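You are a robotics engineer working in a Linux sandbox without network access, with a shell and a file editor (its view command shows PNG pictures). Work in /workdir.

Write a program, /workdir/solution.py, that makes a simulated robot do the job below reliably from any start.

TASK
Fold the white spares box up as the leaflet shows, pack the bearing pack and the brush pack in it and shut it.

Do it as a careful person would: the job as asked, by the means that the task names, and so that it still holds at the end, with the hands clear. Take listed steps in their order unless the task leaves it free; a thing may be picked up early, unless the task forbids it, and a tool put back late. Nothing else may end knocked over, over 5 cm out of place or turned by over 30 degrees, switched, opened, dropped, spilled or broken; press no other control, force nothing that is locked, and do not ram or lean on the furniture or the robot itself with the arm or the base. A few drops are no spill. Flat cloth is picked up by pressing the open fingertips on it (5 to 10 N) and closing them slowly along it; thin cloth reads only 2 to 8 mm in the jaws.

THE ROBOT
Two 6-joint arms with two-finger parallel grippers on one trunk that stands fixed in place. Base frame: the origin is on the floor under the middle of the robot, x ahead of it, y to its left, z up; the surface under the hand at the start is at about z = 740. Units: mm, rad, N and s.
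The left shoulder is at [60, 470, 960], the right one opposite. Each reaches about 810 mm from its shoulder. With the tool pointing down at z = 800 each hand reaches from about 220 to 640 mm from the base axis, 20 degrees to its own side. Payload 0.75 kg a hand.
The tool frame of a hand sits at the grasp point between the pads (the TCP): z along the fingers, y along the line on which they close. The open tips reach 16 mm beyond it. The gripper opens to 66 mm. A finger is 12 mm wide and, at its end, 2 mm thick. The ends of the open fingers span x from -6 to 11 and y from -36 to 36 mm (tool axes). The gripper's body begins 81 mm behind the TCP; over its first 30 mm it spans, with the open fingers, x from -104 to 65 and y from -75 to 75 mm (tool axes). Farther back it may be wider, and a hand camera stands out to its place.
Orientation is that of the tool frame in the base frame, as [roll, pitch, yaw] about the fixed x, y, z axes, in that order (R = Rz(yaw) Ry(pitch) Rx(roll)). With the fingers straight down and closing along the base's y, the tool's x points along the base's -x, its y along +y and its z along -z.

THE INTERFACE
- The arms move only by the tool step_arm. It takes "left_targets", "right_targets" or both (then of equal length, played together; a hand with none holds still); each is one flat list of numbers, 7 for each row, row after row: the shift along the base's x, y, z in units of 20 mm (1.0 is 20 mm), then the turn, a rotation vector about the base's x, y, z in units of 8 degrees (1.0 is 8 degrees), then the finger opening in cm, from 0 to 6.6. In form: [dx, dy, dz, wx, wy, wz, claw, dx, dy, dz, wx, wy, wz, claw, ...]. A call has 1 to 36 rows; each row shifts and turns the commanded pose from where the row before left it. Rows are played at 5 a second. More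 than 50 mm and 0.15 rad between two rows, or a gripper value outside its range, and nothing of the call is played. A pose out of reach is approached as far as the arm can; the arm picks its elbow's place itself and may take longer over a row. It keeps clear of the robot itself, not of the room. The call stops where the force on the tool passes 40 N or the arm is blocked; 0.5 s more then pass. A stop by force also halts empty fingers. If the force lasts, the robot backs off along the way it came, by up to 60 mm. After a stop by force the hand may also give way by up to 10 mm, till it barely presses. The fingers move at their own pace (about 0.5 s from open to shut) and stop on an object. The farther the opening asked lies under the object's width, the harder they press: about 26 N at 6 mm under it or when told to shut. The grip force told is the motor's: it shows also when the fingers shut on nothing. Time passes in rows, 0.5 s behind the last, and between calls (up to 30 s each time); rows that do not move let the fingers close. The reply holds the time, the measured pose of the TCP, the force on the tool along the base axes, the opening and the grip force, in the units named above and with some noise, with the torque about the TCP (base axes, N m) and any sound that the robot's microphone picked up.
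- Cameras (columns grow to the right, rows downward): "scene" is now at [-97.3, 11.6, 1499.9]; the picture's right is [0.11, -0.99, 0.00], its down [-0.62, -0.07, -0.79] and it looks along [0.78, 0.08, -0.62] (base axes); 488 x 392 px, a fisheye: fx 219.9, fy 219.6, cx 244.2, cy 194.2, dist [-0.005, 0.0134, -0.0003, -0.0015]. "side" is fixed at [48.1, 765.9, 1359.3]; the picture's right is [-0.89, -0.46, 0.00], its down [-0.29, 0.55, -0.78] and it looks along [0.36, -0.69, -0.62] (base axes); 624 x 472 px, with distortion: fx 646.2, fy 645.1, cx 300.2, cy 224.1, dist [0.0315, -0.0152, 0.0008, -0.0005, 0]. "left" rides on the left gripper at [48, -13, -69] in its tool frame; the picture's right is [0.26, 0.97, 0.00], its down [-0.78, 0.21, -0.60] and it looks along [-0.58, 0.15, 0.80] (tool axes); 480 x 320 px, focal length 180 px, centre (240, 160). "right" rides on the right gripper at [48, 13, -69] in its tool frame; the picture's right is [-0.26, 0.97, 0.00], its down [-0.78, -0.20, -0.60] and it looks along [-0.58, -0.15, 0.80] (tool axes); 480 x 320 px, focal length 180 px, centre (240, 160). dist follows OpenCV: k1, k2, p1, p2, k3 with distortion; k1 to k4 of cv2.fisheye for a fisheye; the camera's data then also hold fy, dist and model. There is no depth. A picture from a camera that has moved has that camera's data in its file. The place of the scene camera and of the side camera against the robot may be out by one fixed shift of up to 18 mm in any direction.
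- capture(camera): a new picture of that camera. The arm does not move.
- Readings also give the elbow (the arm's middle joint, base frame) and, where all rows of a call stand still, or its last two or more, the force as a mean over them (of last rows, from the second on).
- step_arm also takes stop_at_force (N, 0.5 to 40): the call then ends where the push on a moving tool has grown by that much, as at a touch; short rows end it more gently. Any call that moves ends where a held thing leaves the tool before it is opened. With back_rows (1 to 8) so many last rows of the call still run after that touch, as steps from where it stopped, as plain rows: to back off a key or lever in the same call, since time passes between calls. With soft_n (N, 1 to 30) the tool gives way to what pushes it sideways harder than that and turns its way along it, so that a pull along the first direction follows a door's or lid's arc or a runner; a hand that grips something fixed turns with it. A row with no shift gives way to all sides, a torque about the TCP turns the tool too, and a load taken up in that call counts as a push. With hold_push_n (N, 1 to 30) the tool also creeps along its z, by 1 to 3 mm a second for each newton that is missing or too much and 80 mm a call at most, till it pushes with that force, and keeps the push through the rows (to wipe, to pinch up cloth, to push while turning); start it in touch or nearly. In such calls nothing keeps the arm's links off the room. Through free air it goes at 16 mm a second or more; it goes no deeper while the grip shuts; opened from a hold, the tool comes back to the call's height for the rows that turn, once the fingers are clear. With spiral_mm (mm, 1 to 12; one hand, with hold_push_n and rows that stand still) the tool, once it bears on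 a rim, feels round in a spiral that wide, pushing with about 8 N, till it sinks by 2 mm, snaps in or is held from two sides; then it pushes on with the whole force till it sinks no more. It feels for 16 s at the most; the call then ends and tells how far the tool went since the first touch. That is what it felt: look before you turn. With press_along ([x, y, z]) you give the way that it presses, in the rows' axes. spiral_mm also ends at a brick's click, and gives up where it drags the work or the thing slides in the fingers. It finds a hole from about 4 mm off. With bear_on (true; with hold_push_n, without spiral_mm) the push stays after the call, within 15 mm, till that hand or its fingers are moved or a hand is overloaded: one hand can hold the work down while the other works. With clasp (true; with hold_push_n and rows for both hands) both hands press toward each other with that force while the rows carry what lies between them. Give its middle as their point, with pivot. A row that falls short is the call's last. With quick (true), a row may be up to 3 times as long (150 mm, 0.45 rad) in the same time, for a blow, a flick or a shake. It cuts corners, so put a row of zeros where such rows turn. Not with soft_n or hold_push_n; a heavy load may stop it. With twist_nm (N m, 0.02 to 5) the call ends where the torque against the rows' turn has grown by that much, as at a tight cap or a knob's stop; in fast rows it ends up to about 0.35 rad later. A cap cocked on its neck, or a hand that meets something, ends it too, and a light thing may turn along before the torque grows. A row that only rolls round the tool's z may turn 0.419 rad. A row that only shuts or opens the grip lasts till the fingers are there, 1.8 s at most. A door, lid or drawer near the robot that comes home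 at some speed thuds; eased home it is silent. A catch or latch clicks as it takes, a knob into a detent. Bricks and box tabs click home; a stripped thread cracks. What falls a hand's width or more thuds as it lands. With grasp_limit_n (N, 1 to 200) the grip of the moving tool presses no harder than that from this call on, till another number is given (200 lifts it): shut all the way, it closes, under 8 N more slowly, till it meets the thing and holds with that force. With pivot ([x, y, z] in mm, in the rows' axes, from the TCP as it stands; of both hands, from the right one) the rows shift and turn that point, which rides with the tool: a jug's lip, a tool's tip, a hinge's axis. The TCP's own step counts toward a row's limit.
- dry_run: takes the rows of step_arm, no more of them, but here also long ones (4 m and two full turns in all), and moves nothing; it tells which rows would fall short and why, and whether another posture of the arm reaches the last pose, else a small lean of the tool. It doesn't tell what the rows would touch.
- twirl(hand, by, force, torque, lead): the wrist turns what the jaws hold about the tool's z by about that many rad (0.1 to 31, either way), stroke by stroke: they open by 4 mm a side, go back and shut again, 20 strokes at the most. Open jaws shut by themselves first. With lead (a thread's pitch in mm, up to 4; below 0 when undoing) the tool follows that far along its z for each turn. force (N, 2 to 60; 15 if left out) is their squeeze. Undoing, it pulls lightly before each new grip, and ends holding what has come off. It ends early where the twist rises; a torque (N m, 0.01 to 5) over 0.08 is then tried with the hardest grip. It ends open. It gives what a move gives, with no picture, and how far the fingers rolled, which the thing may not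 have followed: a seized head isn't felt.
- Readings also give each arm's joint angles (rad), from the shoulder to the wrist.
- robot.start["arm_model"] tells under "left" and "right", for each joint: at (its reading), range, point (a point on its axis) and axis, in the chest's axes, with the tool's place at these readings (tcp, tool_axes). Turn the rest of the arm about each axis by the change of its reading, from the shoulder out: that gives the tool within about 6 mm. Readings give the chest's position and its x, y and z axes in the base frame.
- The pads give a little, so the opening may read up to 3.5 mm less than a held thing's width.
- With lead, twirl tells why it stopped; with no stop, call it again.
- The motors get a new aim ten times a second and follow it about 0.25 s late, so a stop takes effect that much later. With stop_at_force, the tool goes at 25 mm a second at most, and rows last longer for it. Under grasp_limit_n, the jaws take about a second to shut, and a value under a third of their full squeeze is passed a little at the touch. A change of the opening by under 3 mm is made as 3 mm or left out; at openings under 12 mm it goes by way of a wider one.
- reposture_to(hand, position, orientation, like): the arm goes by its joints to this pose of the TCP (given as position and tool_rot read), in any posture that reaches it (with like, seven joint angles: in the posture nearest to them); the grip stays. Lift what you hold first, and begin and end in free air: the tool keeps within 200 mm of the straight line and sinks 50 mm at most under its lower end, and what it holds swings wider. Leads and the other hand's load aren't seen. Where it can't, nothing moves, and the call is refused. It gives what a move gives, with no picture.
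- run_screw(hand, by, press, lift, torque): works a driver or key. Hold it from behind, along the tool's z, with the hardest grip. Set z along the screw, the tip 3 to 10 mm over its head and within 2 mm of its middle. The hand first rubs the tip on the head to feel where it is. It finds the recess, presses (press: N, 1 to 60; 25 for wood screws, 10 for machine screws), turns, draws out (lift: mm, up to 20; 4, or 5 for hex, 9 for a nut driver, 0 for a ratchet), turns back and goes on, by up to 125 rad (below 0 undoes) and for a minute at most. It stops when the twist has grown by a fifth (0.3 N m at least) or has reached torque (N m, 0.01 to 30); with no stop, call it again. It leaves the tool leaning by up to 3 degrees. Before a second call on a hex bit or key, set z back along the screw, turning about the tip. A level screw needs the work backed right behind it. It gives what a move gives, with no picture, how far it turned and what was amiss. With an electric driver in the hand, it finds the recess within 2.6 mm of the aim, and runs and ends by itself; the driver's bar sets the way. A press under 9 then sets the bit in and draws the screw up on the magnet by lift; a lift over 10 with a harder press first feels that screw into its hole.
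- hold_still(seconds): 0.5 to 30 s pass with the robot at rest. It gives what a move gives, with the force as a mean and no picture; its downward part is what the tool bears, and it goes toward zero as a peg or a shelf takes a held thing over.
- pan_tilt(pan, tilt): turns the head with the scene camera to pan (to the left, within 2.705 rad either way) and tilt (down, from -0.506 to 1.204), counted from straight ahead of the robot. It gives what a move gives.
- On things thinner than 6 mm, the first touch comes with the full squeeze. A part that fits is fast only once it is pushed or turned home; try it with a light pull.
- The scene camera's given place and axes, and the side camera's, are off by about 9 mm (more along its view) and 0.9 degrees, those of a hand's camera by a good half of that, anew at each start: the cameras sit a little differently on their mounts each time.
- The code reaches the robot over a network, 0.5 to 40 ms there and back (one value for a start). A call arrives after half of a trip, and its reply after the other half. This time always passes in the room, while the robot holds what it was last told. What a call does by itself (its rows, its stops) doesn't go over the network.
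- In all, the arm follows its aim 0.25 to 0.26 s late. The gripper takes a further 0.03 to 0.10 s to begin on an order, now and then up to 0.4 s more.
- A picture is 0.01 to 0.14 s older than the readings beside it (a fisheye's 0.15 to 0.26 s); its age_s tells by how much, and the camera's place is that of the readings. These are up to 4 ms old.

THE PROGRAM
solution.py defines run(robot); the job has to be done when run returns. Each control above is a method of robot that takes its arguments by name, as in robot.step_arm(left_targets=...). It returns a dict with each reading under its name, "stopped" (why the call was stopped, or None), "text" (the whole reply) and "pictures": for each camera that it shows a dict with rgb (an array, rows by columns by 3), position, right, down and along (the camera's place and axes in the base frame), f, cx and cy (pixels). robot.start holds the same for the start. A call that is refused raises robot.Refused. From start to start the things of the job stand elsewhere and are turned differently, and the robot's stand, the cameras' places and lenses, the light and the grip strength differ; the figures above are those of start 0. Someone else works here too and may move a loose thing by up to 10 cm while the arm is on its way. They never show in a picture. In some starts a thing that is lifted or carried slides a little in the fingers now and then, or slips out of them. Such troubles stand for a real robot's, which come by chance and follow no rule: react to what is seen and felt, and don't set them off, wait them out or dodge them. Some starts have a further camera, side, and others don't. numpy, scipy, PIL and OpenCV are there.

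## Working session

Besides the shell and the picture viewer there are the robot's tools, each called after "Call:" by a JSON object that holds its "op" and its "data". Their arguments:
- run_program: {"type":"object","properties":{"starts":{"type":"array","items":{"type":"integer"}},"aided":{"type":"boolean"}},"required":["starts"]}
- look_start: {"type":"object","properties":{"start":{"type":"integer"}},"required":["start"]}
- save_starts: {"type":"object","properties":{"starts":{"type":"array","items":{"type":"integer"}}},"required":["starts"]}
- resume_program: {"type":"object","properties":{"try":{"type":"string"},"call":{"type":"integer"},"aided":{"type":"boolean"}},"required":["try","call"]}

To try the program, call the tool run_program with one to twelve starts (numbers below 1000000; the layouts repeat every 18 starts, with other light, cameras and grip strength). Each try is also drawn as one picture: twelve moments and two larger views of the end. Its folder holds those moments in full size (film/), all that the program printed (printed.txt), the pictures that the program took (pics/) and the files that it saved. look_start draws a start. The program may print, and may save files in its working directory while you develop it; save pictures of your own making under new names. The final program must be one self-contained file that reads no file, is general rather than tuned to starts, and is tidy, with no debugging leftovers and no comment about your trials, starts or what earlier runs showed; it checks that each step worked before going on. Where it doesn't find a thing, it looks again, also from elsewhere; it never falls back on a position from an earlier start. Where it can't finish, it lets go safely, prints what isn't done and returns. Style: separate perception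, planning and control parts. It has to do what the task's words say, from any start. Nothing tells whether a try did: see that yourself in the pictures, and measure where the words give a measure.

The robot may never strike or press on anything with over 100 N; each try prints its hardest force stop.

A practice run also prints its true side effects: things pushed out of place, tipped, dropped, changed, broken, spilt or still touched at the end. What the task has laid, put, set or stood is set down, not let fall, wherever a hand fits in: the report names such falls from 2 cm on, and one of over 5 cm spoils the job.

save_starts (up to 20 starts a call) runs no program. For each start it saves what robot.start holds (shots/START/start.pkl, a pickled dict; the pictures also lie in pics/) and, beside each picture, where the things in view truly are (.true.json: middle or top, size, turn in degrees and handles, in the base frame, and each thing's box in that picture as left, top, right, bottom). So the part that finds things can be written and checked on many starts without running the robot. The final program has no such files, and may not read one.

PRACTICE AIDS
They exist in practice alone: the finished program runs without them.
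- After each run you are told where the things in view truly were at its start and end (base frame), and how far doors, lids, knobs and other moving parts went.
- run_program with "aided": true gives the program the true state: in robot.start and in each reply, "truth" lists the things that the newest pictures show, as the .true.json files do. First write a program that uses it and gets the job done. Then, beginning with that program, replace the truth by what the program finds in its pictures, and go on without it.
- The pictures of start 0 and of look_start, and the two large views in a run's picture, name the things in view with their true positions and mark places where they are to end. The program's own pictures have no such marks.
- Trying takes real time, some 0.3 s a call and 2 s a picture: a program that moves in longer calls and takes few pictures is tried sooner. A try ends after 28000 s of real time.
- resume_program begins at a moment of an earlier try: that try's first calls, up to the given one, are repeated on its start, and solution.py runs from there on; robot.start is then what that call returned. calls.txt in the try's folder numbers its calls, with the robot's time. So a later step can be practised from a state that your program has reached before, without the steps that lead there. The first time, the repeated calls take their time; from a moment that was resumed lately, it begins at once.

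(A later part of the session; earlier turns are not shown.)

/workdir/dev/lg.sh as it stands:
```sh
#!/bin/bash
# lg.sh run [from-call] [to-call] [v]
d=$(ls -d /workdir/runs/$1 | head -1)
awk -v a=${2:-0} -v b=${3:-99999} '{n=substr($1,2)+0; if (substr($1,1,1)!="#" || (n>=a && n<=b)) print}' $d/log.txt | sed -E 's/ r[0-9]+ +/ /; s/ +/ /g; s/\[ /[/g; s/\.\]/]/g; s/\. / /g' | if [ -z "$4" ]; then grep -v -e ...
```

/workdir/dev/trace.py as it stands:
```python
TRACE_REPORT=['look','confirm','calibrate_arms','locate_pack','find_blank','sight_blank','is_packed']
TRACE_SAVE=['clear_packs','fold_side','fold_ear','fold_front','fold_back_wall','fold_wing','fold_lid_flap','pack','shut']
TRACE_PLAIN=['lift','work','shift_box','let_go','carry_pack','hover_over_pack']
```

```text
truly, parts that move: white spares box right side turns from 90 (shut) to 0 (open) degrees: -0 at the start, -0 to 142.8 on the way, 89.7 at the end; white spares box right back ear turns from 90 (shut) to 0 (open) degrees: 0 at the start, -17.9 to 152.8 on the way, 89.5 at the end; white spares box back wall turns from 90 (shut) to 0 (open) degrees: -0 at the start, -1.7 to 90.5 on the way, 87.8 at the end; white spares box right front ear turns from 90 (shut) to 0 (open) degrees: -0 at the start, -17.9 to 149.9 on the way, 89.6 at the end; white spares box right lid wing turns from 90 (shut) to 0 (open) degrees: 0 at the start, 0 to 157.1 on the way, 93 at the end; white spares box front wall turns from 90 (shut) to 0 (open) degrees: -0 at the start, -0.2 to 90.5 on the way, 89.5 at the end; white spares box lid turns from 90 (shut) to 0 (open) degrees: -0 at the start, -3.9 to 94.2 on the way, 94.2 at the end; white spares box inner wall turns from 90 (shut) to 0 (open) degrees: -0 at the start, -0 to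 127.2 on the way, 86.6 at the end
The box is folded, packed and shut.

start 205: the program ran to its end; ended at 1542 s after 711 calls; force stops 0; side effects: none; picture: runs/072_start205/film.png
truly, at the start (base frame, mm): white spares box middle [476.0, 82.0, 741.0], turned 12.0 degrees; bearing pack middle [326.0, -228.0, 748.0], turned 3.0 degrees; white spares box inside top [475.0, 83.0, 743.0], turned 12.0 degrees; brush pack middle [459.0, -205.0, 748.0], turned 6.0 degrees; white spares box left back ear middle [346.0, 164.0, 741.0], turned to 0.0 degrees (shut 90.0, open 0.0); white spares box left side middle [369.0, 59.0, 741.0], turned to -0.0 degrees (shut 90.0, open 0.0); white spares box left front ear middle [392.0, -46.0, 741.0], turned to -0.0 degrees (shut 90.0, open 0.0); white spares box inner wall middle [512.0, -85.0, 741.0], turned to -0.0 degrees (shut 90.0, open 0.0); white spares box back wall middle [453.0, 189.0, 741.0], turned to -0.0 degrees (shut 90.0, open 0.0); white spares box left lid wing middle [334.0, 273.0, 741.0], turned to 0.0 degrees (shut 90.0, open 0.0); white spares box wall top middle [506.0, -55.0, 741.0], turned to -0.0 degrees (shut 90.0, open 0.0); white spares box front wall middle [499.0, -25.0, 741.0], turned to -0.0 degrees (shut 90.0, open 0.0); white spares box lid middle [430.0, 290.0, 741.0], turned to 0.0 degrees (shut 90.0, open 0.0); white spares box right back ear middle [559.0, 210.0, 741.0], turned to 0.0 degrees (shut 90.0, open 0.0); white spares box right side middle [582.0, 105.0, 741.0], turned to -0.0 degrees (shut 90.0, open 0.0); white spares box right lid wing middle [526.0, 314.0, 741.0], turned to 0.0 degrees (shut 90.0, open 0.0)
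truly, at the end (base frame, mm): white spares box middle [381.0, -19.0, 741.0], turned -1.0 degrees; bearing pack middle [382.0, -43.0, 751.0], turned 2.0 degrees; white spares box inside top [381.0, -17.0, 743.0], turned -1.0 degrees; brush pack middle [378.0, 17.0, 751.0], turned 1.0 degrees; white spares box wall top middle [380.0, -97.0, 796.0], turned to 90.9 degrees (shut 90.0, open 0.0); white spares box left front ear middle [328.0, -97.0, 769.0], turned to 89.6 degrees (shut 90.0, open 0.0); white spares box front wall middle [380.0, -101.0, 769.0], turned to 89.5 degrees (shut 90.0, open 0.0); white spares box inner wall middle [380.0, -94.0, 769.0], turned to 88.4 degrees (shut 90.0, open 0.0); white spares box lid flap middle [380.0, -89.0, 768.0], turned to 85.5 degrees (shut 90.0, open 0.0); white spares box left back ear middle [329.0, 60.0, 769.0], turned to 89.5 degrees (shut 90.0, open 0.0); white spares box right front ear middle [432.0, -98.0, 769.0], turned to 89.6 degrees (shut 90.0, open 0.0); white spares box back wall middle [381.0, 64.0, 769.0], turned to 87.9 degrees (shut 90.0, open 0.0); white spares box right back ear middle [434.0, 59.0, 769.0], turned to 89.5 degrees (shut 90.0, open 0.0); white spares box left side middle [299.0, -18.0, 769.0], turned to 89.7 degrees (shut 90.0, open 0.0)
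truly, parts that move: white spares box left back ear turns from 90 (shut) to 0 (open) degrees: 0 at the start, -17.4 to 149.7 on the way, 89.5 at the end; white spares box left side turns from 90 (shut) to 0 (open) degrees: -0 at the start, -0 to 142.6 on the way, 89.7 at the end; white spares box left front ear turns from 90 (shut) to 0 (open) degrees: -0 at the start, -17.4 to 150.3 on the way, 89.6 at the end; white spares box inner wall turns from 90 (shut) to 0 (open) degrees: -0 at the start, -0 to 130.6 on the way, 88.4 at the end; white spares box back wall turns from 90 (shut) to 0 (open) degrees: -0 at the start, -1.7 to 90.5 on the way, 87.9 at the end; white spares box left lid wing turns from 90 (shut) to 0 (open) degrees: 0 at the start, 0 to 157.5 on the way, 93.7 at the end; white spares box wall top turns from 90 (shut) to 0 (open) degrees: -0 at the start, -0.1 to 92.8 on the way, 90.9 at the end; white spares box front wall turns from 90 (shut) to 0 (open) degrees: -0 at the start, -0.2 to 90.5 on the way, 89.5 at the end
The box is folded, packed and shut.

start 206: the program ran to its end; ended at 1580 s after 682 calls; force stops 0; side effects: none; picture: runs/072_start206/film.png
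truly, at the start (base frame, mm): white spares box middle [402.0, 132.0, 741.0], turned -1.0 degrees; bearing pack middle [306.0, -244.0, 748.0], turned -44.0 degrees; white spares box inside top [402.0, 133.0, 743.0], turned -1.0 degrees; brush pack middle [502.0, -156.0, 748.0], turned 35.0 degrees; white spares box back wall middle [405.0, 241.0, 741.0], turned to -0.0 degrees (shut 90.0, open 0.0); white spares box left side middle [293.0, 134.0, 741.0], turned to -0.0 degrees (shut 90.0, open 0.0); white spares box right side middle [511.0, 129.0, 741.0], turned to -0.0 degrees (shut 90.0, open 0.0); white spares box front wall middle [399.0, 23.0, 741.0], turned to -0.0 degrees (shut 90.0, open 0.0); white spares box left back ear middle [296.0, 242.0, 741.0], turned to 0.0 degrees (shut 90.0, open 0.0); white spares box right back ear middle [514.0, 237.0, 741.0], turned to 0.0 degrees (shut 90.0, open 0.0); white spares box wall top middle [399.0, -8.0, 741.0], turned to -0.0 degrees (shut 90.0, open 0.0); white spares box left front ear middle [290.0, 27.0, 741.0], turned to -0.0 degrees (shut 90.0, open 0.0); white spares box right front ear middle [508.0, 22.0, 741.0], turned to -0.0 degrees (shut 90.0, open 0.0); white spares box inner wall middle [398.0, -39.0, 741.0], turned to -0.0 degrees (shut 90.0, open 0.0); white spares box lid middle [407.0, 345.0, 741.0], turned to 0.0 degrees (shut 90.0, open 0.0); white spares box left lid wing middle [309.0, 351.0, 741.0], turned to 0.0 degrees (shut 90.0, open 0.0)
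truly, at the end (base frame, mm): white spares box middle [384.0, -38.0, 741.0], turned 1.0 degrees; bearing pack middle [386.0, -59.0, 751.0], turned 2.0 degrees; white spares box inside top [384.0, -36.0, 743.0], turned 1.0 degrees; brush pack middle [383.0, -1.0, 751.0], turned 0.0 degrees; white spares box wall top middle [384.0, -116.0, 796.0], turned to 91.9 degrees (shut 90.0, open 0.0); white spares box left front ear middle [333.0, -117.0, 768.0], turned to 89.6 degrees (shut 90.0, open 0.0); white spares box front wall middle [384.0, -120.0, 769.0], turned to 89.5 degrees (shut 90.0, open 0.0); white spares box inner wall middle [384.0, -113.0, 769.0], turned to 87.3 degrees (shut 90.0, open 0.0); white spares box lid flap middle [384.0, -108.0, 767.0], turned to 85.3 degrees (shut 90.0, open 0.0); white spares box right front ear middle [437.0, -116.0, 769.0], turned to 89.6 degrees (shut 90.0, open 0.0); white spares box left back ear middle [331.0, 40.0, 768.0], turned to 89.6 degrees (shut 90.0, open 0.0); white spares box back wall middle [383.0, 45.0, 769.0], turned to 87.9 degrees (shut 90.0, open 0.0); white spares box left side middle [303.0, -39.0, 769.0], turned to 91.0 degrees (shut 90.0, open 0.0); white spares box left lid wing middle [307.0, -34.0, 772.0], turned to 91.7 degrees (shut 90.0, open 0.0); white spares box lid middle [384.0, -31.0, 793.0], turned to 94.5 degrees (shut 90.0, open 0.0); white spares box right back ear middle [435.0, 41.0, 769.0], turned to 89.5 degrees (shut 90.0, open 0.0)
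truly, parts that move: white spares box back wall turns from 90 (shut) to 0 (open) degrees: -0 at the start, -1.7 to 90.5 on the way, 87.9 at the end; white spares box left side turns from 90 (shut) to 0 (open) degrees: -0 at the start, -0 to 144.5 on the way, 91 at the end; white spares box right side turns from 90 (shut) to 0 (open) degrees: -0 at the start, -0 to 142.2 on the way, 89.7 at the end; white spares box front wall turns from 90 (shut) to 0 (open) degrees: -0 at the start, -0.2 to 90.5 on the way, 89.5 at the end; white spares box left back ear turns from 90 (shut) to 0 (open) degrees: 0 at the start, -22.7 to 151.8 on the way, 89.6 at the end; white spares box right back ear turns from 90 (shut) to 0 (open) degrees: 0 at the start, -15.9 to 154.9 on the way, 89.5 at the end; white spares box wall top turns from 90 (shut) to 0 (open) degrees: -0 at the start, -0 to 93.8 on the way, 91.9 at the end; white spares box left front ear turns from 90 (shut) to 0 (open) degrees: -0 at the start, -22.7 to 149.6 on the way, 89.6 at the end
The box is folded, packed and shut.

start 207: the program ran to its end; ended at 1690 s after 754 calls; force stops 0; side effects: none; picture: runs/072_start207/film.png
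truly, at the start (base frame, mm): white spares box middle [375.0, 45.0, 741.0], turned -5.0 degrees; bearing pack middle [303.0, -211.0, 748.0], turned 33.0 degrees; white spares box inside top [375.0, 47.0, 743.0], turned -5.0 degrees; brush pack middle [505.0, -218.0, 748.0], turned 4.0 degrees; white spares box left side middle [267.0, 56.0, 741.0], turned to -0.0 degrees (shut 90.0, open 0.0); white spares box front wall middle [365.0, -63.0, 741.0], turned to -0.0 degrees (shut 90.0, open 0.0); white spares box back wall middle [386.0, 154.0, 741.0], turned to -0.0 degrees (shut 90.0, open 0.0); white spares box left front ear middle [256.0, -51.0, 741.0], turned to -0.0 degrees (shut 90.0, open 0.0); white spares box wall top middle [362.0, -94.0, 741.0], turned to -0.0 degrees (shut 90.0, open 0.0); white spares box right side middle [484.0, 35.0, 741.0], turned to -0.0 degrees (shut 90.0, open 0.0); white spares box left back ear middle [277.0, 163.0, 741.0], turned to 0.0 degrees (shut 90.0, open 0.0); white spares box inner wall middle [359.0, -124.0, 741.0], turned to -0.0 degrees (shut 90.0, open 0.0); white spares box right front ear middle [473.0, -72.0, 741.0], turned to -0.0 degrees (shut 90.0, open 0.0); white spares box right back ear middle [494.0, 142.0, 741.0], turned to 0.0 degrees (shut 90.0, open 0.0); white spares box lid middle [396.0, 258.0, 741.0], turned to 0.0 degrees (shut 90.0, open 0.0); white spares box left lid wing middle [298.0, 270.0, 741.0], turned to 0.0 degrees (shut 90.0, open 0.0)
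truly, at the end (base frame, mm): white spares box middle [388.0, -33.0, 741.0], turned 1.0 degrees; bearing pack middle [390.0, -54.0, 751.0], turned 1.0 degrees; white spares box inside top [388.0, -31.0, 743.0], turned 1.0 degrees; brush pack middle [386.0, 2.0, 751.0], turned 1.0 degrees; white spares box wall top middle [389.0, -112.0, 797.0], turned to 88.0 degrees (shut 90.0, open 0.0); white spares box left front ear middle [336.0, -112.0, 769.0], turned to 89.6 degrees (shut 90.0, open 0.0); white spares box front wall middle [389.0, -115.0, 769.0], turned to 89.5 degrees (shut 90.0, open 0.0); white spares box inner wall middle [388.0, -108.0, 770.0], turned to 91.3 degrees (shut 90.0, open 0.0); white spares box lid flap middle [388.0, -103.0, 769.0], turned to 85.8 degrees (shut 90.0, open 0.0); white spares box right front ear middle [441.0, -111.0, 769.0], turned to 89.6 degrees (shut 90.0, open 0.0); white spares box left back ear middle [335.0, 45.0, 769.0], turned to 89.5 degrees (shut 90.0, open 0.0); white spares box back wall middle [387.0, 50.0, 769.0], turned to 87.8 degrees (shut 90.0, open 0.0); white spares box left side middle [306.0, -34.0, 769.0], turned to 89.7 degrees (shut 90.0, open 0.0); white spares box lid middle [388.0, -26.0, 794.0], turned to 94.0 degrees (shut 90.0, open 0.0); white spares box left lid wing middle [313.0, -29.0, 773.0], turned to 97.7 degrees (shut 90.0, open 0.0); white spares box right back ear middle [439.0, 46.0, 769.0], turned to 89.6 degrees (shut 90.0, open 0.0)
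truly, parts that move: white spares box left side turns from 90 (shut) to 0 (open) degrees: -0 at the start, -0 to 142.3 on the way, 89.7 at the end; white spares box front wall turns from 90 (shut) to 0 (open) degrees: -0 at the start, -0.1 to 90.5 on the way, 89.5 at the end; white spares box back wall turns from 90 (shut) to 0 (open) degrees: -0 at the start, -2.2 to 90.5 on the way, 87.8 at the end; white spares box left front ear turns from 90 (shut) to 0 (open) degrees: -0 at the start, -16.4 to 150 on the way, 89.6 at the end; white spares box wall top turns from 90 (shut) to 0 (open) degrees: -0 at the start, -0.1 to 89.7 on the way, 88 at the end; white spares box right side turns from 90 (shut) to 0 (open) degrees: -0 at the start, -0 to 141.7 on the way, 89.7 at the end; white spares box left back ear turns from 90 (shut) to 0 (open) degrees: 0 at the start, -16.4 to 153.1 on the way, 89.5 at the end; white spares box inner wall turns from 90 (shut) to 0 (open) degrees: -0 at the start, -0 to 130.7 on the way, 91.3 at the end
The box is folded, packed and shut.

start 208: the program ran to its end; ended at 1359 s after 628 calls; force stops 0; side effects: none; picture: runs/072_start208/film.png
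truly, at the start (base frame, mm): white spares box middle [417.0, 134.0, 741.0], turned -23.0 degrees; bearing pack middle [373.0, -210.0, 748.0], turned -40.0 degrees; white spares box inside top [417.0, 136.0, 743.0], turned -23.0 degrees; brush pack middle [493.0, -236.0, 748.0], turned 5.0 degrees; white spares box left side middle [316.0, 177.0, 741.0], turned to -0.0 degrees (shut 90.0, open 0.0); white spares box left front ear middle [274.0, 78.0, 741.0], turned to -0.0 degrees (shut 90.0, open 0.0); white spares box front wall middle [374.0, 33.0, 741.0], turned to -0.0 degrees (shut 90.0, open 0.0); white spares box left back ear middle [358.0, 276.0, 741.0], turned to 0.0 degrees (shut 90.0, open 0.0); white spares box wall top middle [362.0, 5.0, 741.0], turned to -0.0 degrees (shut 90.0, open 0.0); white spares box back wall middle [459.0, 235.0, 741.0], turned to -0.0 degrees (shut 90.0, open 0.0); white spares box inner wall middle [350.0, -23.0, 741.0], turned to -0.0 degrees (shut 90.0, open 0.0); white spares box right side middle [517.0, 91.0, 741.0], turned to -0.0 degrees (shut 90.0, open 0.0); white spares box right front ear middle [475.0, -8.0, 741.0], turned to -0.0 degrees (shut 90.0, open 0.0); white spares box right back ear middle [559.0, 191.0, 741.0], turned to 0.0 degrees (shut 90.0, open 0.0); white spares box left lid wing middle [411.0, 372.0, 741.0], turned to 0.0 degrees (shut 90.0, open 0.0); white spares box lid middle [500.0, 330.0, 741.0], turned to 0.0 degrees (shut 90.0, open 0.0)
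truly, at the end (base frame, mm): white spares box middle [386.0, -30.0, 741.0], turned 0.0 degrees; bearing pack middle [387.0, -50.0, 751.0], turned 1.0 degrees; white spares box inside top [386.0, -29.0, 743.0], turned 0.0 degrees; brush pack middle [383.0, 8.0, 751.0], turned 1.0 degrees; white spares box wall top middle [386.0, -109.0, 797.0], turned to 89.7 degrees (shut 90.0, open 0.0); white spares box left front ear middle [334.0, -109.0, 769.0], turned to 89.6 degrees (shut 90.0, open 0.0); white spares box front wall middle [386.0, -112.0, 769.0], turned to 89.5 degrees (shut 90.0, open 0.0); white spares box inner wall middle [386.0, -105.0, 769.0], turned to 89.5 degrees (shut 90.0, open 0.0); white spares box lid flap middle [386.0, -101.0, 767.0], turned to 85.4 degrees (shut 90.0, open 0.0); white spares box right front ear middle [439.0, -109.0, 769.0], turned to 89.6 degrees (shut 90.0, open 0.0); white spares box left back ear middle [333.0, 48.0, 769.0], turned to 89.5 degrees (shut 90.0, open 0.0); white spares box back wall middle [385.0, 52.0, 769.0], turned to 87.8 degrees (shut 90.0, open 0.0); white spares box left side middle [304.0, -31.0, 769.0], turned to 89.7 degrees (shut 90.0, open 0.0); white spares box left lid wing middle [309.0, -26.0, 772.0], turned to 91.2 degrees (shut 90.0, open 0.0); white spares box lid middle [386.0, -23.0, 793.0], turned to 94.4 degrees (shut 90.0, open 0.0); white spares box right back ear middle [438.0, 48.0, 769.0], turned to 89.5 degrees (shut 90.0, open 0.0)
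truly, parts that move: white spares box left side turns from 90 (shut) to 0 (open) degrees: -0 at the start, -0 to 144.6 on the way, 89.7 at the end; white spares box left front ear turns from 90 (shut) to 0 (open) degrees: -0 at the start, -23 to 149.9 on the way, 89.6 at the end; white spares box front wall turns from 90 (shut) to 0 (open) degrees: -0 at the start, -0.2 to 90.5 on the way, 89.5 at the end; white spares box left back ear turns from 90 (shut) to 0 (open) degrees: 0 at the start, -23 to 152.8 on the way, 89.5 at the end; white spares box wall top turns from 90 (shut) to 0 (open) degrees: -0 at the start, -0 to 91.7 on the way, 89.7 at the end; white spares box back wall turns from 90 (shut) to 0 (open) degrees: -0 at the start, -1.6 to 90.5 on the way, 87.8 at the end; white spares box inner wall turns from 90 (shut) to 0 (open) degrees: -0 at the start, -0 to 123.7 on the way, 89.5 at the end; white spares box right side turns from 90 (shut) to 0 (open) degrees: -0 at the start, -0 to 140.8 on the way, 89.7 at the end
The box is folded, packed and shut.

start 209: the program ran to its end; ended at 1372 s after 628 calls; force stops 1, the hardest at 40 N; side effects: none; picture: runs/072_start209/film.png
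truly, at the start (base frame, mm): white spares box middle [442.0, 63.0, 741.0], turned -8.0 degrees; bearing pack middle [268.0, -186.0, 748.0], turned 13.0 degrees; white spares box inside top [442.0, 64.0, 743.0], turned -8.0 degrees; brush pack middle [393.0, -234.0, 748.0], turned -9.0 degrees; white spares box left side middle [334.0, 78.0, 741.0], turned to -0.0 degrees (shut 90.0, open 0.0); white spares box left back ear middle [350.0, 185.0, 741.0], turned to 0.0 degrees (shut 90.0, open 0.0); white spares box left front ear middle [319.0, -28.0, 741.0], turned to -0.0 degrees (shut 90.0, open 0.0); white spares box back wall middle [458.0, 171.0, 741.0], turned to -0.0 degrees (shut 90.0, open 0.0); white spares box inner wall middle [417.0, -106.0, 741.0], turned to -0.0 degrees (shut 90.0, open 0.0); white spares box front wall middle [426.0, -46.0, 741.0], turned to -0.0 degrees (shut 90.0, open 0.0); white spares box wall top middle [422.0, -76.0, 741.0], turned to -0.0 degrees (shut 90.0, open 0.0); white spares box left lid wing middle [376.0, 291.0, 741.0], turned to 0.0 degrees (shut 90.0, open 0.0); white spares box right side middle [550.0, 47.0, 741.0], turned to -0.0 degrees (shut 90.0, open 0.0); white spares box lid middle [473.0, 274.0, 741.0], turned to 0.0 degrees (shut 90.0, open 0.0); white spares box right back ear middle [566.0, 153.0, 741.0], turned to 0.0 degrees (shut 90.0, open 0.0); white spares box right front ear middle [534.0, -60.0, 741.0], turned to -0.0 degrees (shut 90.0, open 0.0)
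truly, at the end (base frame, mm): white spares box middle [390.0, -27.0, 741.0], turned 0.0 degrees; bearing pack middle [392.0, -48.0, 751.0], turned 1.0 degrees; white spares box inside top [390.0, -25.0, 743.0], turned 0.0 degrees; brush pack middle [388.0, 8.0, 751.0], turned 0.0 degrees; white spares box wall top middle [391.0, -105.0, 797.0], turned to 89.2 degrees (shut 90.0, open 0.0); white spares box left front ear middle [338.0, -105.0, 769.0], turned to 89.6 degrees (shut 90.0, open 0.0); white spares box front wall middle [391.0, -109.0, 769.0], turned to 89.5 degrees (shut 90.0, open 0.0); white spares box inner wall middle [391.0, -101.0, 769.0], turned to 90.1 degrees (shut 90.0, open 0.0); white spares box lid flap middle [390.0, -97.0, 769.0], turned to 86.0 degrees (shut 90.0, open 0.0); white spares box right front ear middle [443.0, -105.0, 769.0], turned to 89.6 degrees (shut 90.0, open 0.0); white spares box left back ear middle [337.0, 51.0, 769.0], turned to 90.0 degrees (shut 90.0, open 0.0); white spares box back wall middle [390.0, 56.0, 769.0], turned to 87.8 degrees (shut 90.0, open 0.0); white spares box left side middle [308.0, -27.0, 769.0], turned to 89.7 degrees (shut 90.0, open 0.0); white spares box left lid wing middle [313.0, -23.0, 773.0], turned to 91.2 degrees (shut 90.0, open 0.0); white spares box right back ear middle [442.0, 52.0, 769.0], turned to 89.8 degrees (shut 90.0, open 0.0); white spares box lid middle [390.0, -20.0, 794.0], turned to 93.9 degrees (shut 90.0, open 0.0)
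truly, parts that move: white spares box left side turns from 90 (shut) to 0 (open) degrees: -0 at the start, -0 to 143.2 on the way, 89.7 at the end; white spares box left back ear turns from 90 (shut) to 0 (open) degrees: 0 at the start, -19.4 to 152.7 on the way, 90 at the end; white spares box left front ear turns from 90 (shut) to 0 (open) degrees: -0 at the start, -19.5 to 149.6 on the way, 89.6 at the end; white spares box back wall turns from 90 (shut) to 0 (open) degrees: -0 at the start, -2 to 90.5 on the way, 87.8 at the end; white spares box inner wall turns from 90 (shut) to 0 (open) degrees: -0 at the start, -0 to 129.2 on the way, 90.1 at the end; white spares box front wall turns from 90 (shut) to 0 (open) degrees: -0 at the start, -0.2 to 90.5 on the way, 89.5 at the end; white spares box wall top turns from 90 (shut) to 0 (open) degrees: -0 at the start, -0 to 91.1 on the way, 89.2 at the end; white spares box left lid wing turns from 90 (shut) to 0 (open) degrees: 0 at the start, 0 to 153.8 on the way, 91.2 at the end
The box is folded, packed and shut.

start 210: the program ran to its end; ended at 1374 s after 632 calls; force stops 0; side effects: none; picture: runs/072_start210/film.png
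truly, at the start (base frame, mm): white spares box middle [424.0, 135.0, 741.0], turned 27.0 degrees; bearing pack middle [322.0, -236.0, 748.0], turned -19.0 degrees; white spares box inside top [423.0, 137.0, 743.0], turned 27.0 degrees; brush pack middle [319.0, -84.0, 748.0], turned -12.0 degrees; white spares box left side middle [327.0, 86.0, 741.0], turned to -0.0 degrees (shut 90.0, open 0.0); white spares box left back ear middle [279.0, 182.0, 741.0], turned to 0.0 degrees (shut 90.0, open 0.0); white spares box back wall middle [375.0, 233.0, 741.0], turned to -0.0 degrees (shut 90.0, open 0.0); white spares box left front ear middle [375.0, -10.0, 741.0], turned to -0.0 degrees (shut 90.0, open 0.0); white spares box left lid wing middle [239.0, 285.0, 741.0], turned to 0.0 degrees (shut 90.0, open 0.0); white spares box front wall middle [473.0, 37.0, 741.0], turned to -0.0 degrees (shut 90.0, open 0.0); white spares box lid middle [329.0, 326.0, 741.0], turned to 0.0 degrees (shut 90.0, open 0.0); white spares box right side middle [522.0, 184.0, 741.0], turned to -0.0 degrees (shut 90.0, open 0.0); white spares box right back ear middle [473.0, 280.0, 741.0], turned to 0.0 degrees (shut 90.0, open 0.0); white spares box wall top middle [487.0, 10.0, 741.0], turned to -0.0 degrees (shut 90.0, open 0.0); white spares box inner wall middle [501.0, -17.0, 741.0], turned to -0.0 degrees (shut 90.0, open 0.0); white spares box right lid wing middle [415.0, 373.0, 741.0], turned to 0.0 degrees (shut 90.0, open 0.0)
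truly, at the end (base frame, mm): white spares box middle [385.0, -26.0, 741.0], turned 0.0 degrees; bearing pack middle [385.0, -50.0, 751.0], turned 1.0 degrees; white spares box inside top [385.0, -24.0, 743.0], turned 0.0 degrees; brush pack middle [388.0, 10.0, 751.0], turned 0.0 degrees; white spares box wall top middle [385.0, -105.0, 796.0], turned to 92.4 degrees (shut 90.0, open 0.0); white spares box left front ear middle [332.0, -104.0, 769.0], turned to 89.6 degrees (shut 90.0, open 0.0); white spares box front wall middle [385.0, -108.0, 769.0], turned to 89.5 degrees (shut 90.0, open 0.0); white spares box inner wall middle [385.0, -101.0, 769.0], turned to 86.8 degrees (shut 90.0, open 0.0); white spares box lid flap middle [385.0, -96.0, 770.0], turned to 86.2 degrees (shut 90.0, open 0.0); white spares box right front ear middle [437.0, -105.0, 769.0], turned to 89.6 degrees (shut 90.0, open 0.0); white spares box left back ear middle [333.0, 53.0, 769.0], turned to 89.5 degrees (shut 90.0, open 0.0); white spares box back wall middle [385.0, 57.0, 769.0], turned to 87.8 degrees (shut 90.0, open 0.0); white spares box right back ear middle [438.0, 52.0, 769.0], turned to 89.5 degrees (shut 90.0, open 0.0); white spares box left side middle [303.0, -26.0, 769.0], turned to 90.0 degrees (shut 90.0, open 0.0); white spares box left lid wing middle [308.0, -21.0, 773.0], turned to 90.2 degrees (shut 90.0, open 0.0); white spares box lid middle [385.0, -19.0, 795.0], turned to 93.6 degrees (shut 90.0, open 0.0)
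truly, parts that move: white spares box left side turns from 90 (shut) to 0 (open) degrees: -0 at the start, -0 to 142.5 on the way, 90 at the end; white spares box left back ear turns from 90 (shut) to 0 (open) degrees: 0 at the start, -17 to 150.5 on the way, 89.5 at the end; white spares box back wall turns from 90 (shut) to 0 (open) degrees: -0 at the start, -1.7 to 90.5 on the way, 87.8 at the end; white spares box left front ear turns from 90 (shut) to 0 (open) degrees: -0 at the start, -17.1 to 149.3 on the way, 89.6 at the end; white spares box left lid wing turns from 90 (shut) to 0 (open) degrees: 0 at the start, 0 to 151.8 on the way, 90.2 at the end; white spares box front wall turns from 90 (shut) to 0 (open) degrees: -0 at the start, -0.2 to 90.5 on the way, 89.5 at the end; white spares box lid turns from 90 (shut) to 0 (open) degrees: 0 at the start, -0.6 to 93.6 on the way, 93.6 at the end; white spares box right side turns from 90 (shut) to 0 (open) degrees: -0 at the start, -0 to 145.7 on the way, 89.7 at the end
The box is folded, packed and shut.

start 211: the program ran to its end; ended at 1409 s after 644 calls; force stops 0; side effects: none; picture: runs/072_start211/film.png
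truly, at the start (base frame, mm): white spares box middle [391.0, 78.0, 741.0], turned -28.0 degrees; bearing pack middle [336.0, -176.0, 748.0], turned 31.0 degrees; white spares box inside top [392.0, 79.0, 743.0], turned -28.0 degrees; brush pack middle [547.0, -171.0, 748.0], turned 20.0 degrees; white spares box left side middle [295.0, 130.0, 741.0], turned to -0.0 degrees (shut 90.0, open 0.0); white spares box left front ear middle [244.0, 35.0, 742.0], turned to -0.0 degrees (shut 90.0, open 0.0); white spares box front wall middle [339.0, -18.0, 742.0], turned to 0.0 degrees (shut 90.0, open 0.0); white spares box wall top middle [325.0, -46.0, 742.0], turned to 0.0 degrees (shut 90.0, open 0.0); white spares box inner wall middle [310.0, -72.0, 742.0], turned to 0.0 degrees (shut 90.0, open 0.0); white spares box right front ear middle [436.0, -69.0, 742.0], turned to 0.0 degrees (shut 90.0, open 0.0); white spares box left back ear middle [346.0, 224.0, 741.0], turned to 0.0 degrees (shut 90.0, open 0.0); white spares box back wall middle [443.0, 174.0, 741.0], turned to 0.0 degrees (shut 90.0, open 0.0); white spares box right side middle [487.0, 26.0, 741.0], turned to 0.0 degrees (shut 90.0, open 0.0); white spares box right back ear middle [538.0, 121.0, 741.0], turned to 0.0 degrees (shut 90.0, open 0.0); white spares box left lid wing middle [408.0, 315.0, 741.0], turned to 0.0 degrees (shut 90.0, open 0.0); white spares box lid middle [492.0, 266.0, 741.0], turned to 0.0 degrees (shut 90.0, open 0.0)
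truly, at the end (base frame, mm): white spares box middle [391.0, -32.0, 741.0], turned 0.0 degrees; bearing pack middle [390.0, -55.0, 751.0], turned 1.0 degrees; white spares box inside top [391.0, -31.0, 743.0], turned 0.0 degrees; brush pack middle [386.0, 4.0, 751.0], turned 0.0 degrees; white spares box wall top middle [391.0, -111.0, 796.0], turned to 91.0 degrees (shut 90.0, open 0.0); white spares box left front ear middle [339.0, -110.0, 769.0], turned to 89.6 degrees (shut 90.0, open 0.0); white spares box front wall middle [391.0, -114.0, 769.0], turned to 89.5 degrees (shut 90.0, open 0.0); white spares box inner wall middle [391.0, -107.0, 769.0], turned to 88.3 degrees (shut 90.0, open 0.0); white spares box lid flap middle [391.0, -102.0, 767.0], turned to 85.2 degrees (shut 90.0, open 0.0); white spares box right front ear middle [443.0, -111.0, 769.0], turned to 89.6 degrees (shut 90.0, open 0.0); white spares box left back ear middle [340.0, 46.0, 769.0], turned to 89.5 degrees (shut 90.0, open 0.0); white spares box back wall middle [392.0, 50.0, 769.0], turned to 87.9 degrees (shut 90.0, open 0.0); white spares box left side middle [310.0, -32.0, 769.0], turned to 89.9 degrees (shut 90.0, open 0.0); white spares box left lid wing middle [314.0, -27.0, 772.0], turned to 90.6 degrees (shut 90.0, open 0.0); white spares box lid middle [391.0, -25.0, 793.0], turned to 94.6 degrees (shut 90.0, open 0.0); white spares box right back ear middle [444.0, 46.0, 769.0], turned to 89.5 degrees (shut 90.0, open 0.0)
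truly, parts that move: white spares box left side turns from 90 (shut) to 0 (open) degrees: -0 at the start, -0 to 142.5 on the way, 89.9 at the end; white spares box left front ear turns from 90 (shut) to 0 (open) degrees: -0 at the start, -17.4 to 149.4 on the way, 89.6 at the end; white spares box front wall turns from 90 (shut) to 0 (open) degrees: 0 at the start, -0.2 to 90.5 on the way, 89.5 at the end; white spares box wall top turns from 90 (shut) to 0 (open) degrees: 0 at the start, -0.3 to 92.8 on the way, 91 at the end; white spares box inner wall turns from 90 (shut) to 0 (open) degrees: 0 at the start, 0 to 130.5 on the way, 88.3 at the end; white spares box right front ear turns from 90 (shut) to 0 (open) degrees: 0 at the start, -21.3 to 149.4 on the way, 89.6 at the end; white spares box left back ear turns from 90 (shut) to 0 (open) degrees: 0 at the start, -17.4 to 149.5 on the way, 89.5 at the end; white spares box back wall turns from 90 (shut) to 0 (open) degrees: 0 at the start, -2.1 to 90.5 on the way, 87.9 at the end
The box is folded, packed and shut.

start 212: the program ran to its end; ended at 1403 s after 640 calls; force stops 0; side effects: none; picture: runs/072_start212/film.png
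truly, at the start (base frame, mm): white spares box middle [452.0, 123.0, 741.0], turned -4.0 degrees; bearing pack middle [291.0, -177.0, 748.0], turned -34.0 degrees; white spares box inside top [452.0, 124.0, 743.0], turned -4.0 degrees; brush pack middle [464.0, -177.0, 748.0], turned -28.0 degrees; white spares box left side middle [343.0, 130.0, 741.0], turned to -0.0 degrees (shut 90.0, open 0.0); white spares box inner wall middle [441.0, -48.0, 741.0], turned to -0.0 degrees (shut 90.0, open 0.0); white spares box left back ear middle [350.0, 237.0, 741.0], turned to 0.0 degrees (shut 90.0, open 0.0); white spares box wall top middle [443.0, -17.0, 741.0], turned to -0.0 degrees (shut 90.0, open 0.0); white spares box left front ear middle [337.0, 22.0, 741.0], turned to -0.0 degrees (shut 90.0, open 0.0); white spares box front wall middle [445.0, 14.0, 741.0], turned to -0.0 degrees (shut 90.0, open 0.0); white spares box back wall middle [459.0, 232.0, 741.0], turned to -0.0 degrees (shut 90.0, open 0.0); white spares box left lid wing middle [368.0, 345.0, 741.0], turned to 0.0 degrees (shut 90.0, open 0.0); white spares box right front ear middle [554.0, 8.0, 741.0], turned to -0.0 degrees (shut 90.0, open 0.0); white spares box right side middle [561.0, 116.0, 741.0], turned to -0.0 degrees (shut 90.0, open 0.0); white spares box lid middle [466.0, 335.0, 741.0], turned to 0.0 degrees (shut 90.0, open 0.0); white spares box right back ear middle [568.0, 223.0, 741.0], turned to 0.0 degrees (shut 90.0, open 0.0)
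truly, at the end (base frame, mm): white spares box middle [384.0, -29.0, 741.0], turned 1.0 degrees; bearing pack middle [387.0, -51.0, 751.0], turned 2.0 degrees; white spares box inside top [384.0, -27.0, 743.0], turned 1.0 degrees; brush pack middle [383.0, 7.0, 751.0], turned 1.0 degrees; white spares box wall top middle [385.0, -107.0, 797.0], turned to 88.6 degrees (shut 90.0, open 0.0); white spares box left front ear middle [332.0, -108.0, 769.0], turned to 89.6 degrees (shut 90.0, open 0.0); white spares box front wall middle [385.0, -111.0, 769.0], turned to 89.5 degrees (shut 90.0, open 0.0); white spares box inner wall middle [385.0, -104.0, 770.0], turned to 90.6 degrees (shut 90.0, open 0.0); white spares box lid flap middle [385.0, -99.0, 767.0], turned to 85.3 degrees (shut 90.0, open 0.0); white spares box right front ear middle [437.0, -107.0, 769.0], turned to 89.6 degrees (shut 90.0, open 0.0); white spares box left back ear middle [331.0, 49.0, 769.0], turned to 89.5 degrees (shut 90.0, open 0.0); white spares box back wall middle [383.0, 54.0, 769.0], turned to 87.9 degrees (shut 90.0, open 0.0); white spares box left side middle [302.0, -30.0, 769.0], turned to 89.7 degrees (shut 90.0, open 0.0); white spares box right back ear middle [435.0, 50.0, 769.0], turned to 89.5 degrees (shut 90.0, open 0.0); white spares box left lid wing middle [308.0, -25.0, 772.0], turned to 92.4 degrees (shut 90.0, open 0.0); white spares box lid middle [384.0, -22.0, 793.0], turned to 94.5 degrees (shut 90.0, open 0.0)
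truly, parts that move: white spares box left side turns from 90 (shut) to 0 (open) degrees: -0 at the start, -0 to 143.2 on the way, 89.7 at the end; white spares box inner wall turns from 90 (shut) to 0 (open) degrees: -0 at the start, -0 to 128.6 on the way, 90.6 at the end; white spares box left back ear turns from 90 (shut) to 0 (open) degrees: 0 at the start, -19.1 to 152.2 on the way, 89.5 at the end; white spares box wall top turns from 90 (shut) to 0 (open) degrees: -0 at the start, -0 to 90.7 on the way, 88.6 at the end; white spares box left front ear turns from 90 (shut) to 0 (open) degrees: -0 at the start, -19.1 to 150 on the way, 89.6 at the end; white spares box front wall turns from 90 (shut) to 0 (open) degrees: -0 at the start, -0.2 to 90.5 on the way, 89.5 at the end; white spares box back wall turns from 90 (shut) to 0 (open) degrees: -0 at the start, -1.7 to 90.5 on the way, 87.9 at the end; white spares box left lid wing turns from 90 (shut) to 0 (open) degrees: 0 at the start, 0 to 155.9 on the way, 92.4 at the end
The box is folded, packed and shut.

start 213: the program ran to its end; ended at 1601 s after 708 calls; force stops 1, the hardest at 40 N; side effects: none; picture: runs/072_start213/film.png
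truly, at the start (base frame, mm): white spares box middle [443.0, 40.0, 741.0], turned -16.0 degrees; bearing pack middle [360.0, -247.0, 748.0], turned -7.0 degrees; white spares box inside top [443.0, 42.0, 743.0], turned -16.0 degrees; brush pack middle [476.0, -201.0, 748.0], turned 30.0 degrees; white spares box inner wall middle [395.0, -124.0, 741.0], turned to -0.0 degrees (shut 90.0, open 0.0); white spares box wall top middle [404.0, -94.0, 741.0], turned to -0.0 degrees (shut 90.0, open 0.0); white spares box front wall middle [412.0, -65.0, 741.0], turned to -0.0 degrees (shut 90.0, open 0.0); white spares box left side middle [338.0, 71.0, 741.0], turned to -0.0 degrees (shut 90.0, open 0.0); white spares box right front ear middle [518.0, -93.0, 741.0], turned to -0.0 degrees (shut 90.0, open 0.0); white spares box left front ear middle [308.0, -33.0, 741.0], turned to -0.0 degrees (shut 90.0, open 0.0); white spares box left back ear middle [368.0, 174.0, 741.0], turned to 0.0 degrees (shut 90.0, open 0.0); white spares box back wall middle [473.0, 145.0, 741.0], turned to -0.0 degrees (shut 90.0, open 0.0); white spares box left lid wing middle [409.0, 276.0, 741.0], turned to 0.0 degrees (shut 90.0, open 0.0); white spares box right side middle [548.0, 10.0, 741.0], turned to -0.0 degrees (shut 90.0, open 0.0); white spares box lid middle [502.0, 245.0, 741.0], turned to 0.0 degrees (shut 90.0, open 0.0); white spares box right back ear middle [577.0, 113.0, 741.0], turned to 0.0 degrees (shut 90.0, open 0.0)
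truly, at the end (base frame, mm): white spares box middle [390.0, -30.0, 741.0], turned -1.0 degrees; bearing pack middle [395.0, -51.0, 751.0], turned -1.0 degrees; white spares box inside top [390.0, -28.0, 743.0], turned -1.0 degrees; brush pack middle [388.0, 7.0, 751.0], turned -1.0 degrees; white spares box wall top middle [389.0, -108.0, 797.0], turned to 89.8 degrees (shut 90.0, open 0.0); white spares box left front ear middle [337.0, -108.0, 769.0], turned to 89.6 degrees (shut 90.0, open 0.0); white spares box front wall middle [389.0, -112.0, 769.0], turned to 89.5 degrees (shut 90.0, open 0.0); white spares box inner wall middle [389.0, -105.0, 769.0], turned to 89.5 degrees (shut 90.0, open 0.0); white spares box lid flap middle [389.0, -100.0, 768.0], turned to 85.5 degrees (shut 90.0, open 0.0); white spares box right front ear middle [441.0, -109.0, 769.0], turned to 89.6 degrees (shut 90.0, open 0.0); white spares box left back ear middle [339.0, 49.0, 769.0], turned to 89.5 degrees (shut 90.0, open 0.0); white spares box back wall middle [391.0, 53.0, 769.0], turned to 87.8 degrees (shut 90.0, open 0.0); white spares box left side middle [308.0, -29.0, 769.0], turned to 90.7 degrees (shut 90.0, open 0.0); white spares box lid middle [390.0, -23.0, 794.0], turned to 94.3 degrees (shut 90.0, open 0.0); white spares box left lid wing middle [314.0, -24.0, 772.0], turned to 92.4 degrees (shut 90.0, open 0.0); white spares box right back ear middle [443.0, 48.0, 769.0], turned to 89.5 degrees (shut 90.0, open 0.0)
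truly, parts that move: white spares box inner wall turns from 90 (shut) to 0 (open) degrees: -0 at the start, -0 to 127.3 on the way, 89.5 at the end; white spares box wall top turns from 90 (shut) to 0 (open) degrees: -0 at the start, -0.1 to 91.7 on the way, 89.8 at the end; white spares box front wall turns from 90 (shut) to 0 (open) degrees: -0 at the start, -0.2 to 90.5 on the way, 89.5 at the end; white spares box left side turns from 90 (shut) to 0 (open) degrees: -0 at the start, -0 to 142.7 on the way, 90.7 at the end; white spares box right front ear turns from 90 (shut) to 0 (open) degrees: -0 at the start, -17.2 to 150 on the way, 89.6 at the end; white spares box left front ear turns from 90 (shut) to 0 (open) degrees: -0 at the start, -18 to 149 on the way, 89.6 at the end; white spares box left back ear turns from 90 (shut) to 0 (open) degrees: 0 at the start, -18 to 151.7 on the way, 89.5 at the end; white spares box back wall turns from 90 (shut) to 0 (open) degrees: -0 at the start, -2.3 to 90.5 on the way, 87.8 at the end
The box is folded, packed and shut.
```

View /workdir/runs/072_start207/film.png

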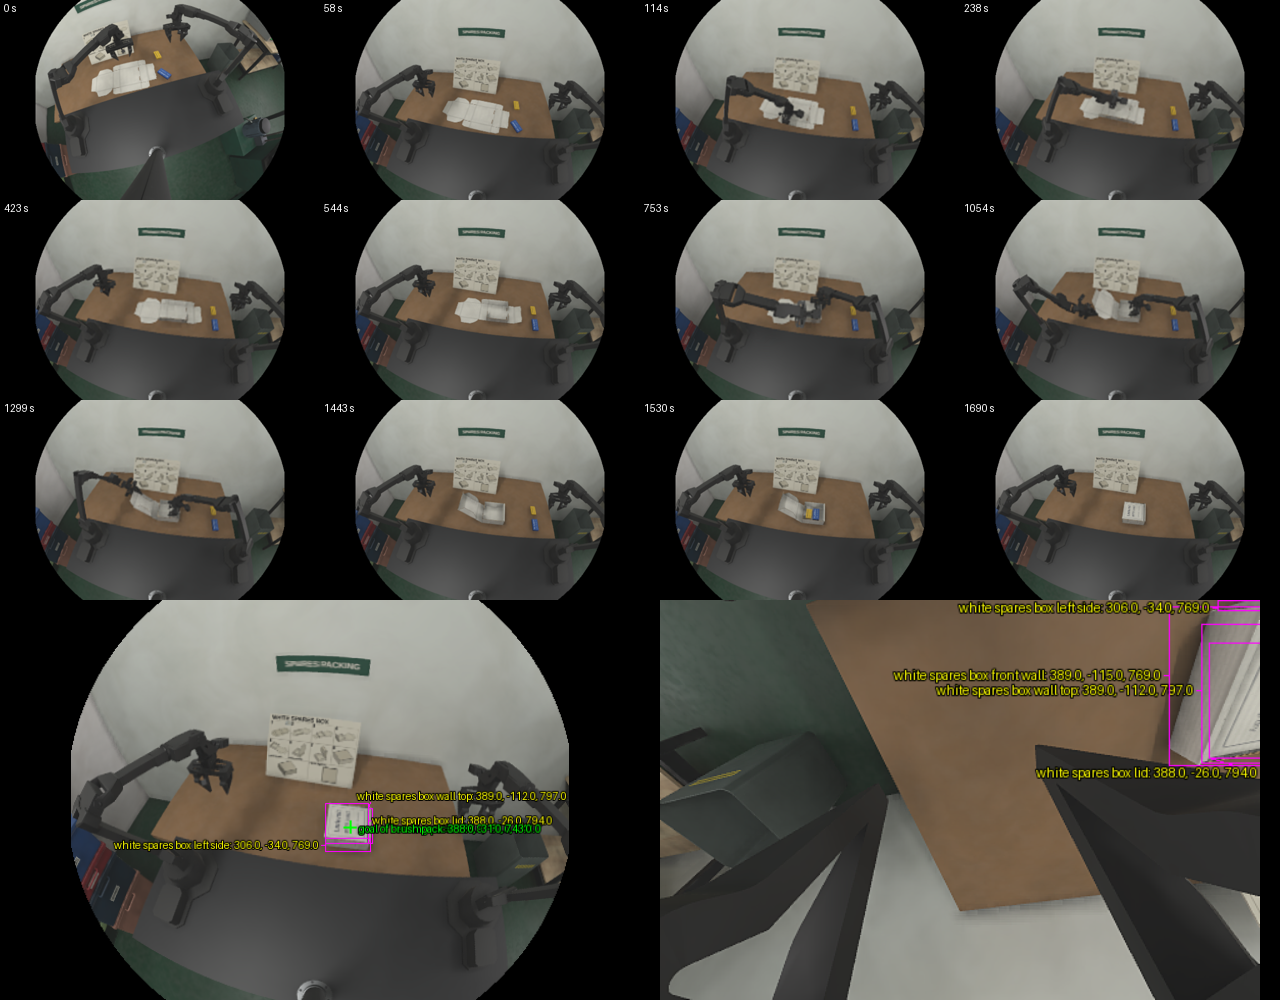

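```bash
cd /workdir && for s in 203 204 209 213; do echo == $s; grep -n -i "stop\|force" runs/072_start$s/calls.txt | grep -v stop_at_force | head -5; done; head -5 runs/072_start203/calls.txt | cut -c1-300; ls runs/072_start203; ls start0/pics
```

```text
== 203
== 204
== 209
== 213
1 2.8 s step_arm
2 4.0 s pan_tilt
3 4.0 s capture
4 7.3 s step_arm
5 7.3 s capture
calls.txt
film
film.png
pics
printed.txt
solution.py
000_left.json
000_left.png
000_right.json
000_right.png
000_scene.json
000_scene.png
000_side.json
000_side.png
```

```bash
cd /workdir && cat tmp/lgs.sh tmp/lk.sh; cat tmp/lerr.py | head -40; cat dev/build.py; ls dev
```

```text
#!/bin/bash
bash /workdir/dev/lg.sh "$@" | grep -v " fit " | sed -E 's/ (L|R|LF|RF|LB|RB|F|T|I)=-?[0-9]+(\/-?[0-9]+)?//g' | cut -c1-200
#!/bin/bash
# lk.sh run from
grep -E "CHECKPOINT (fold_[bwl]|pack|shut)|FAIL|>> look|!!" /workdir/runs/$1/log.txt | sed -E 's/ r[0-9]+ +/ /; s/ (L|R|LF|RF|LB|RB|F|T|I)=-?[0-9]+(\/-?[0-9]+)?//g; s/\([-0-9.,]+\)//; s/ +/ /g; s/; the commanded.*//' | awk -v a=${2:-0} '{n=substr($1,2)+0; if (n>a) print}' | cut -c1-150
import sys,re,glob
for d in sorted(glob.glob(f'/workdir/runs/{sys.argv[1]}_*')):
    out=[];prev={}
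    for l in open(d+'/log.txt'):
        if 'FAIL in' in l and ('work' in l or 'carry' in l or 'fold' in l): out.append(l.split()[0]+' FAIL '+l.split(' : ')[-1].strip()[:40])
        if '!!' in l and 'left the tool' not in l and 'click' not in l: out.append(l.split()[0]+' '+l.split('!!')[1].strip()[:50])
        if '>> look' in l:
            bad={n:(int(a),int(b)) for n,a,b in re.findall(r'(\w+)=(-?\d+)/(-?\d+)',l) if abs(int(a)-int(b))>8}
            new={n:v for n,v in bad.items() if n not in prev}
            prev=bad
            if new: out.append(l.split()[0]+' '+' '.join(f'{n}={a}/{b}' for n,(a,b) in new.items()))
    print(d[-3:],' | '.join(out))
#!/usr/bin/env python
# usage: build.py final | dev [stop=..] [resume=run:n] [skip=k] [exp=file]
import sys,glob
src=''.join(open(f).read() for f in sorted(glob.glob('/workdir/src/*.py')))
if sys.argv[1]=='dev':
    o=dict(a.split('=',1) for a in sys.argv[2:])
    res=None
    if 'resume' in o: res=[(x.split(':')[0],int(x.split(':')[1])) for x in o['resume'].split(',')]
    src+=f"\nSTOP={o.get('stop')!r}; RESUME={res!r}; SKIP={int(o.get('skip',0))}\n"+open('/workdir/dev/trace.py').read()+open('/workdir/dev/wrap.py').read()
    if 'exp' in o: src+=open(o['exp']).read()
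open('/workdir/solution.py','w').write(src); compile(src,'s','exec')
__pycache__
build.py
camlib.py
clear.py
clr.py
dry.py
ed.py
explib.py
grip.py
harness.py
kin.py
lg.sh
lib.py
mont.py
plot.py
reh.sh
rehearse.py
t_track.py
trace.py
unused.py
wrap.py
```

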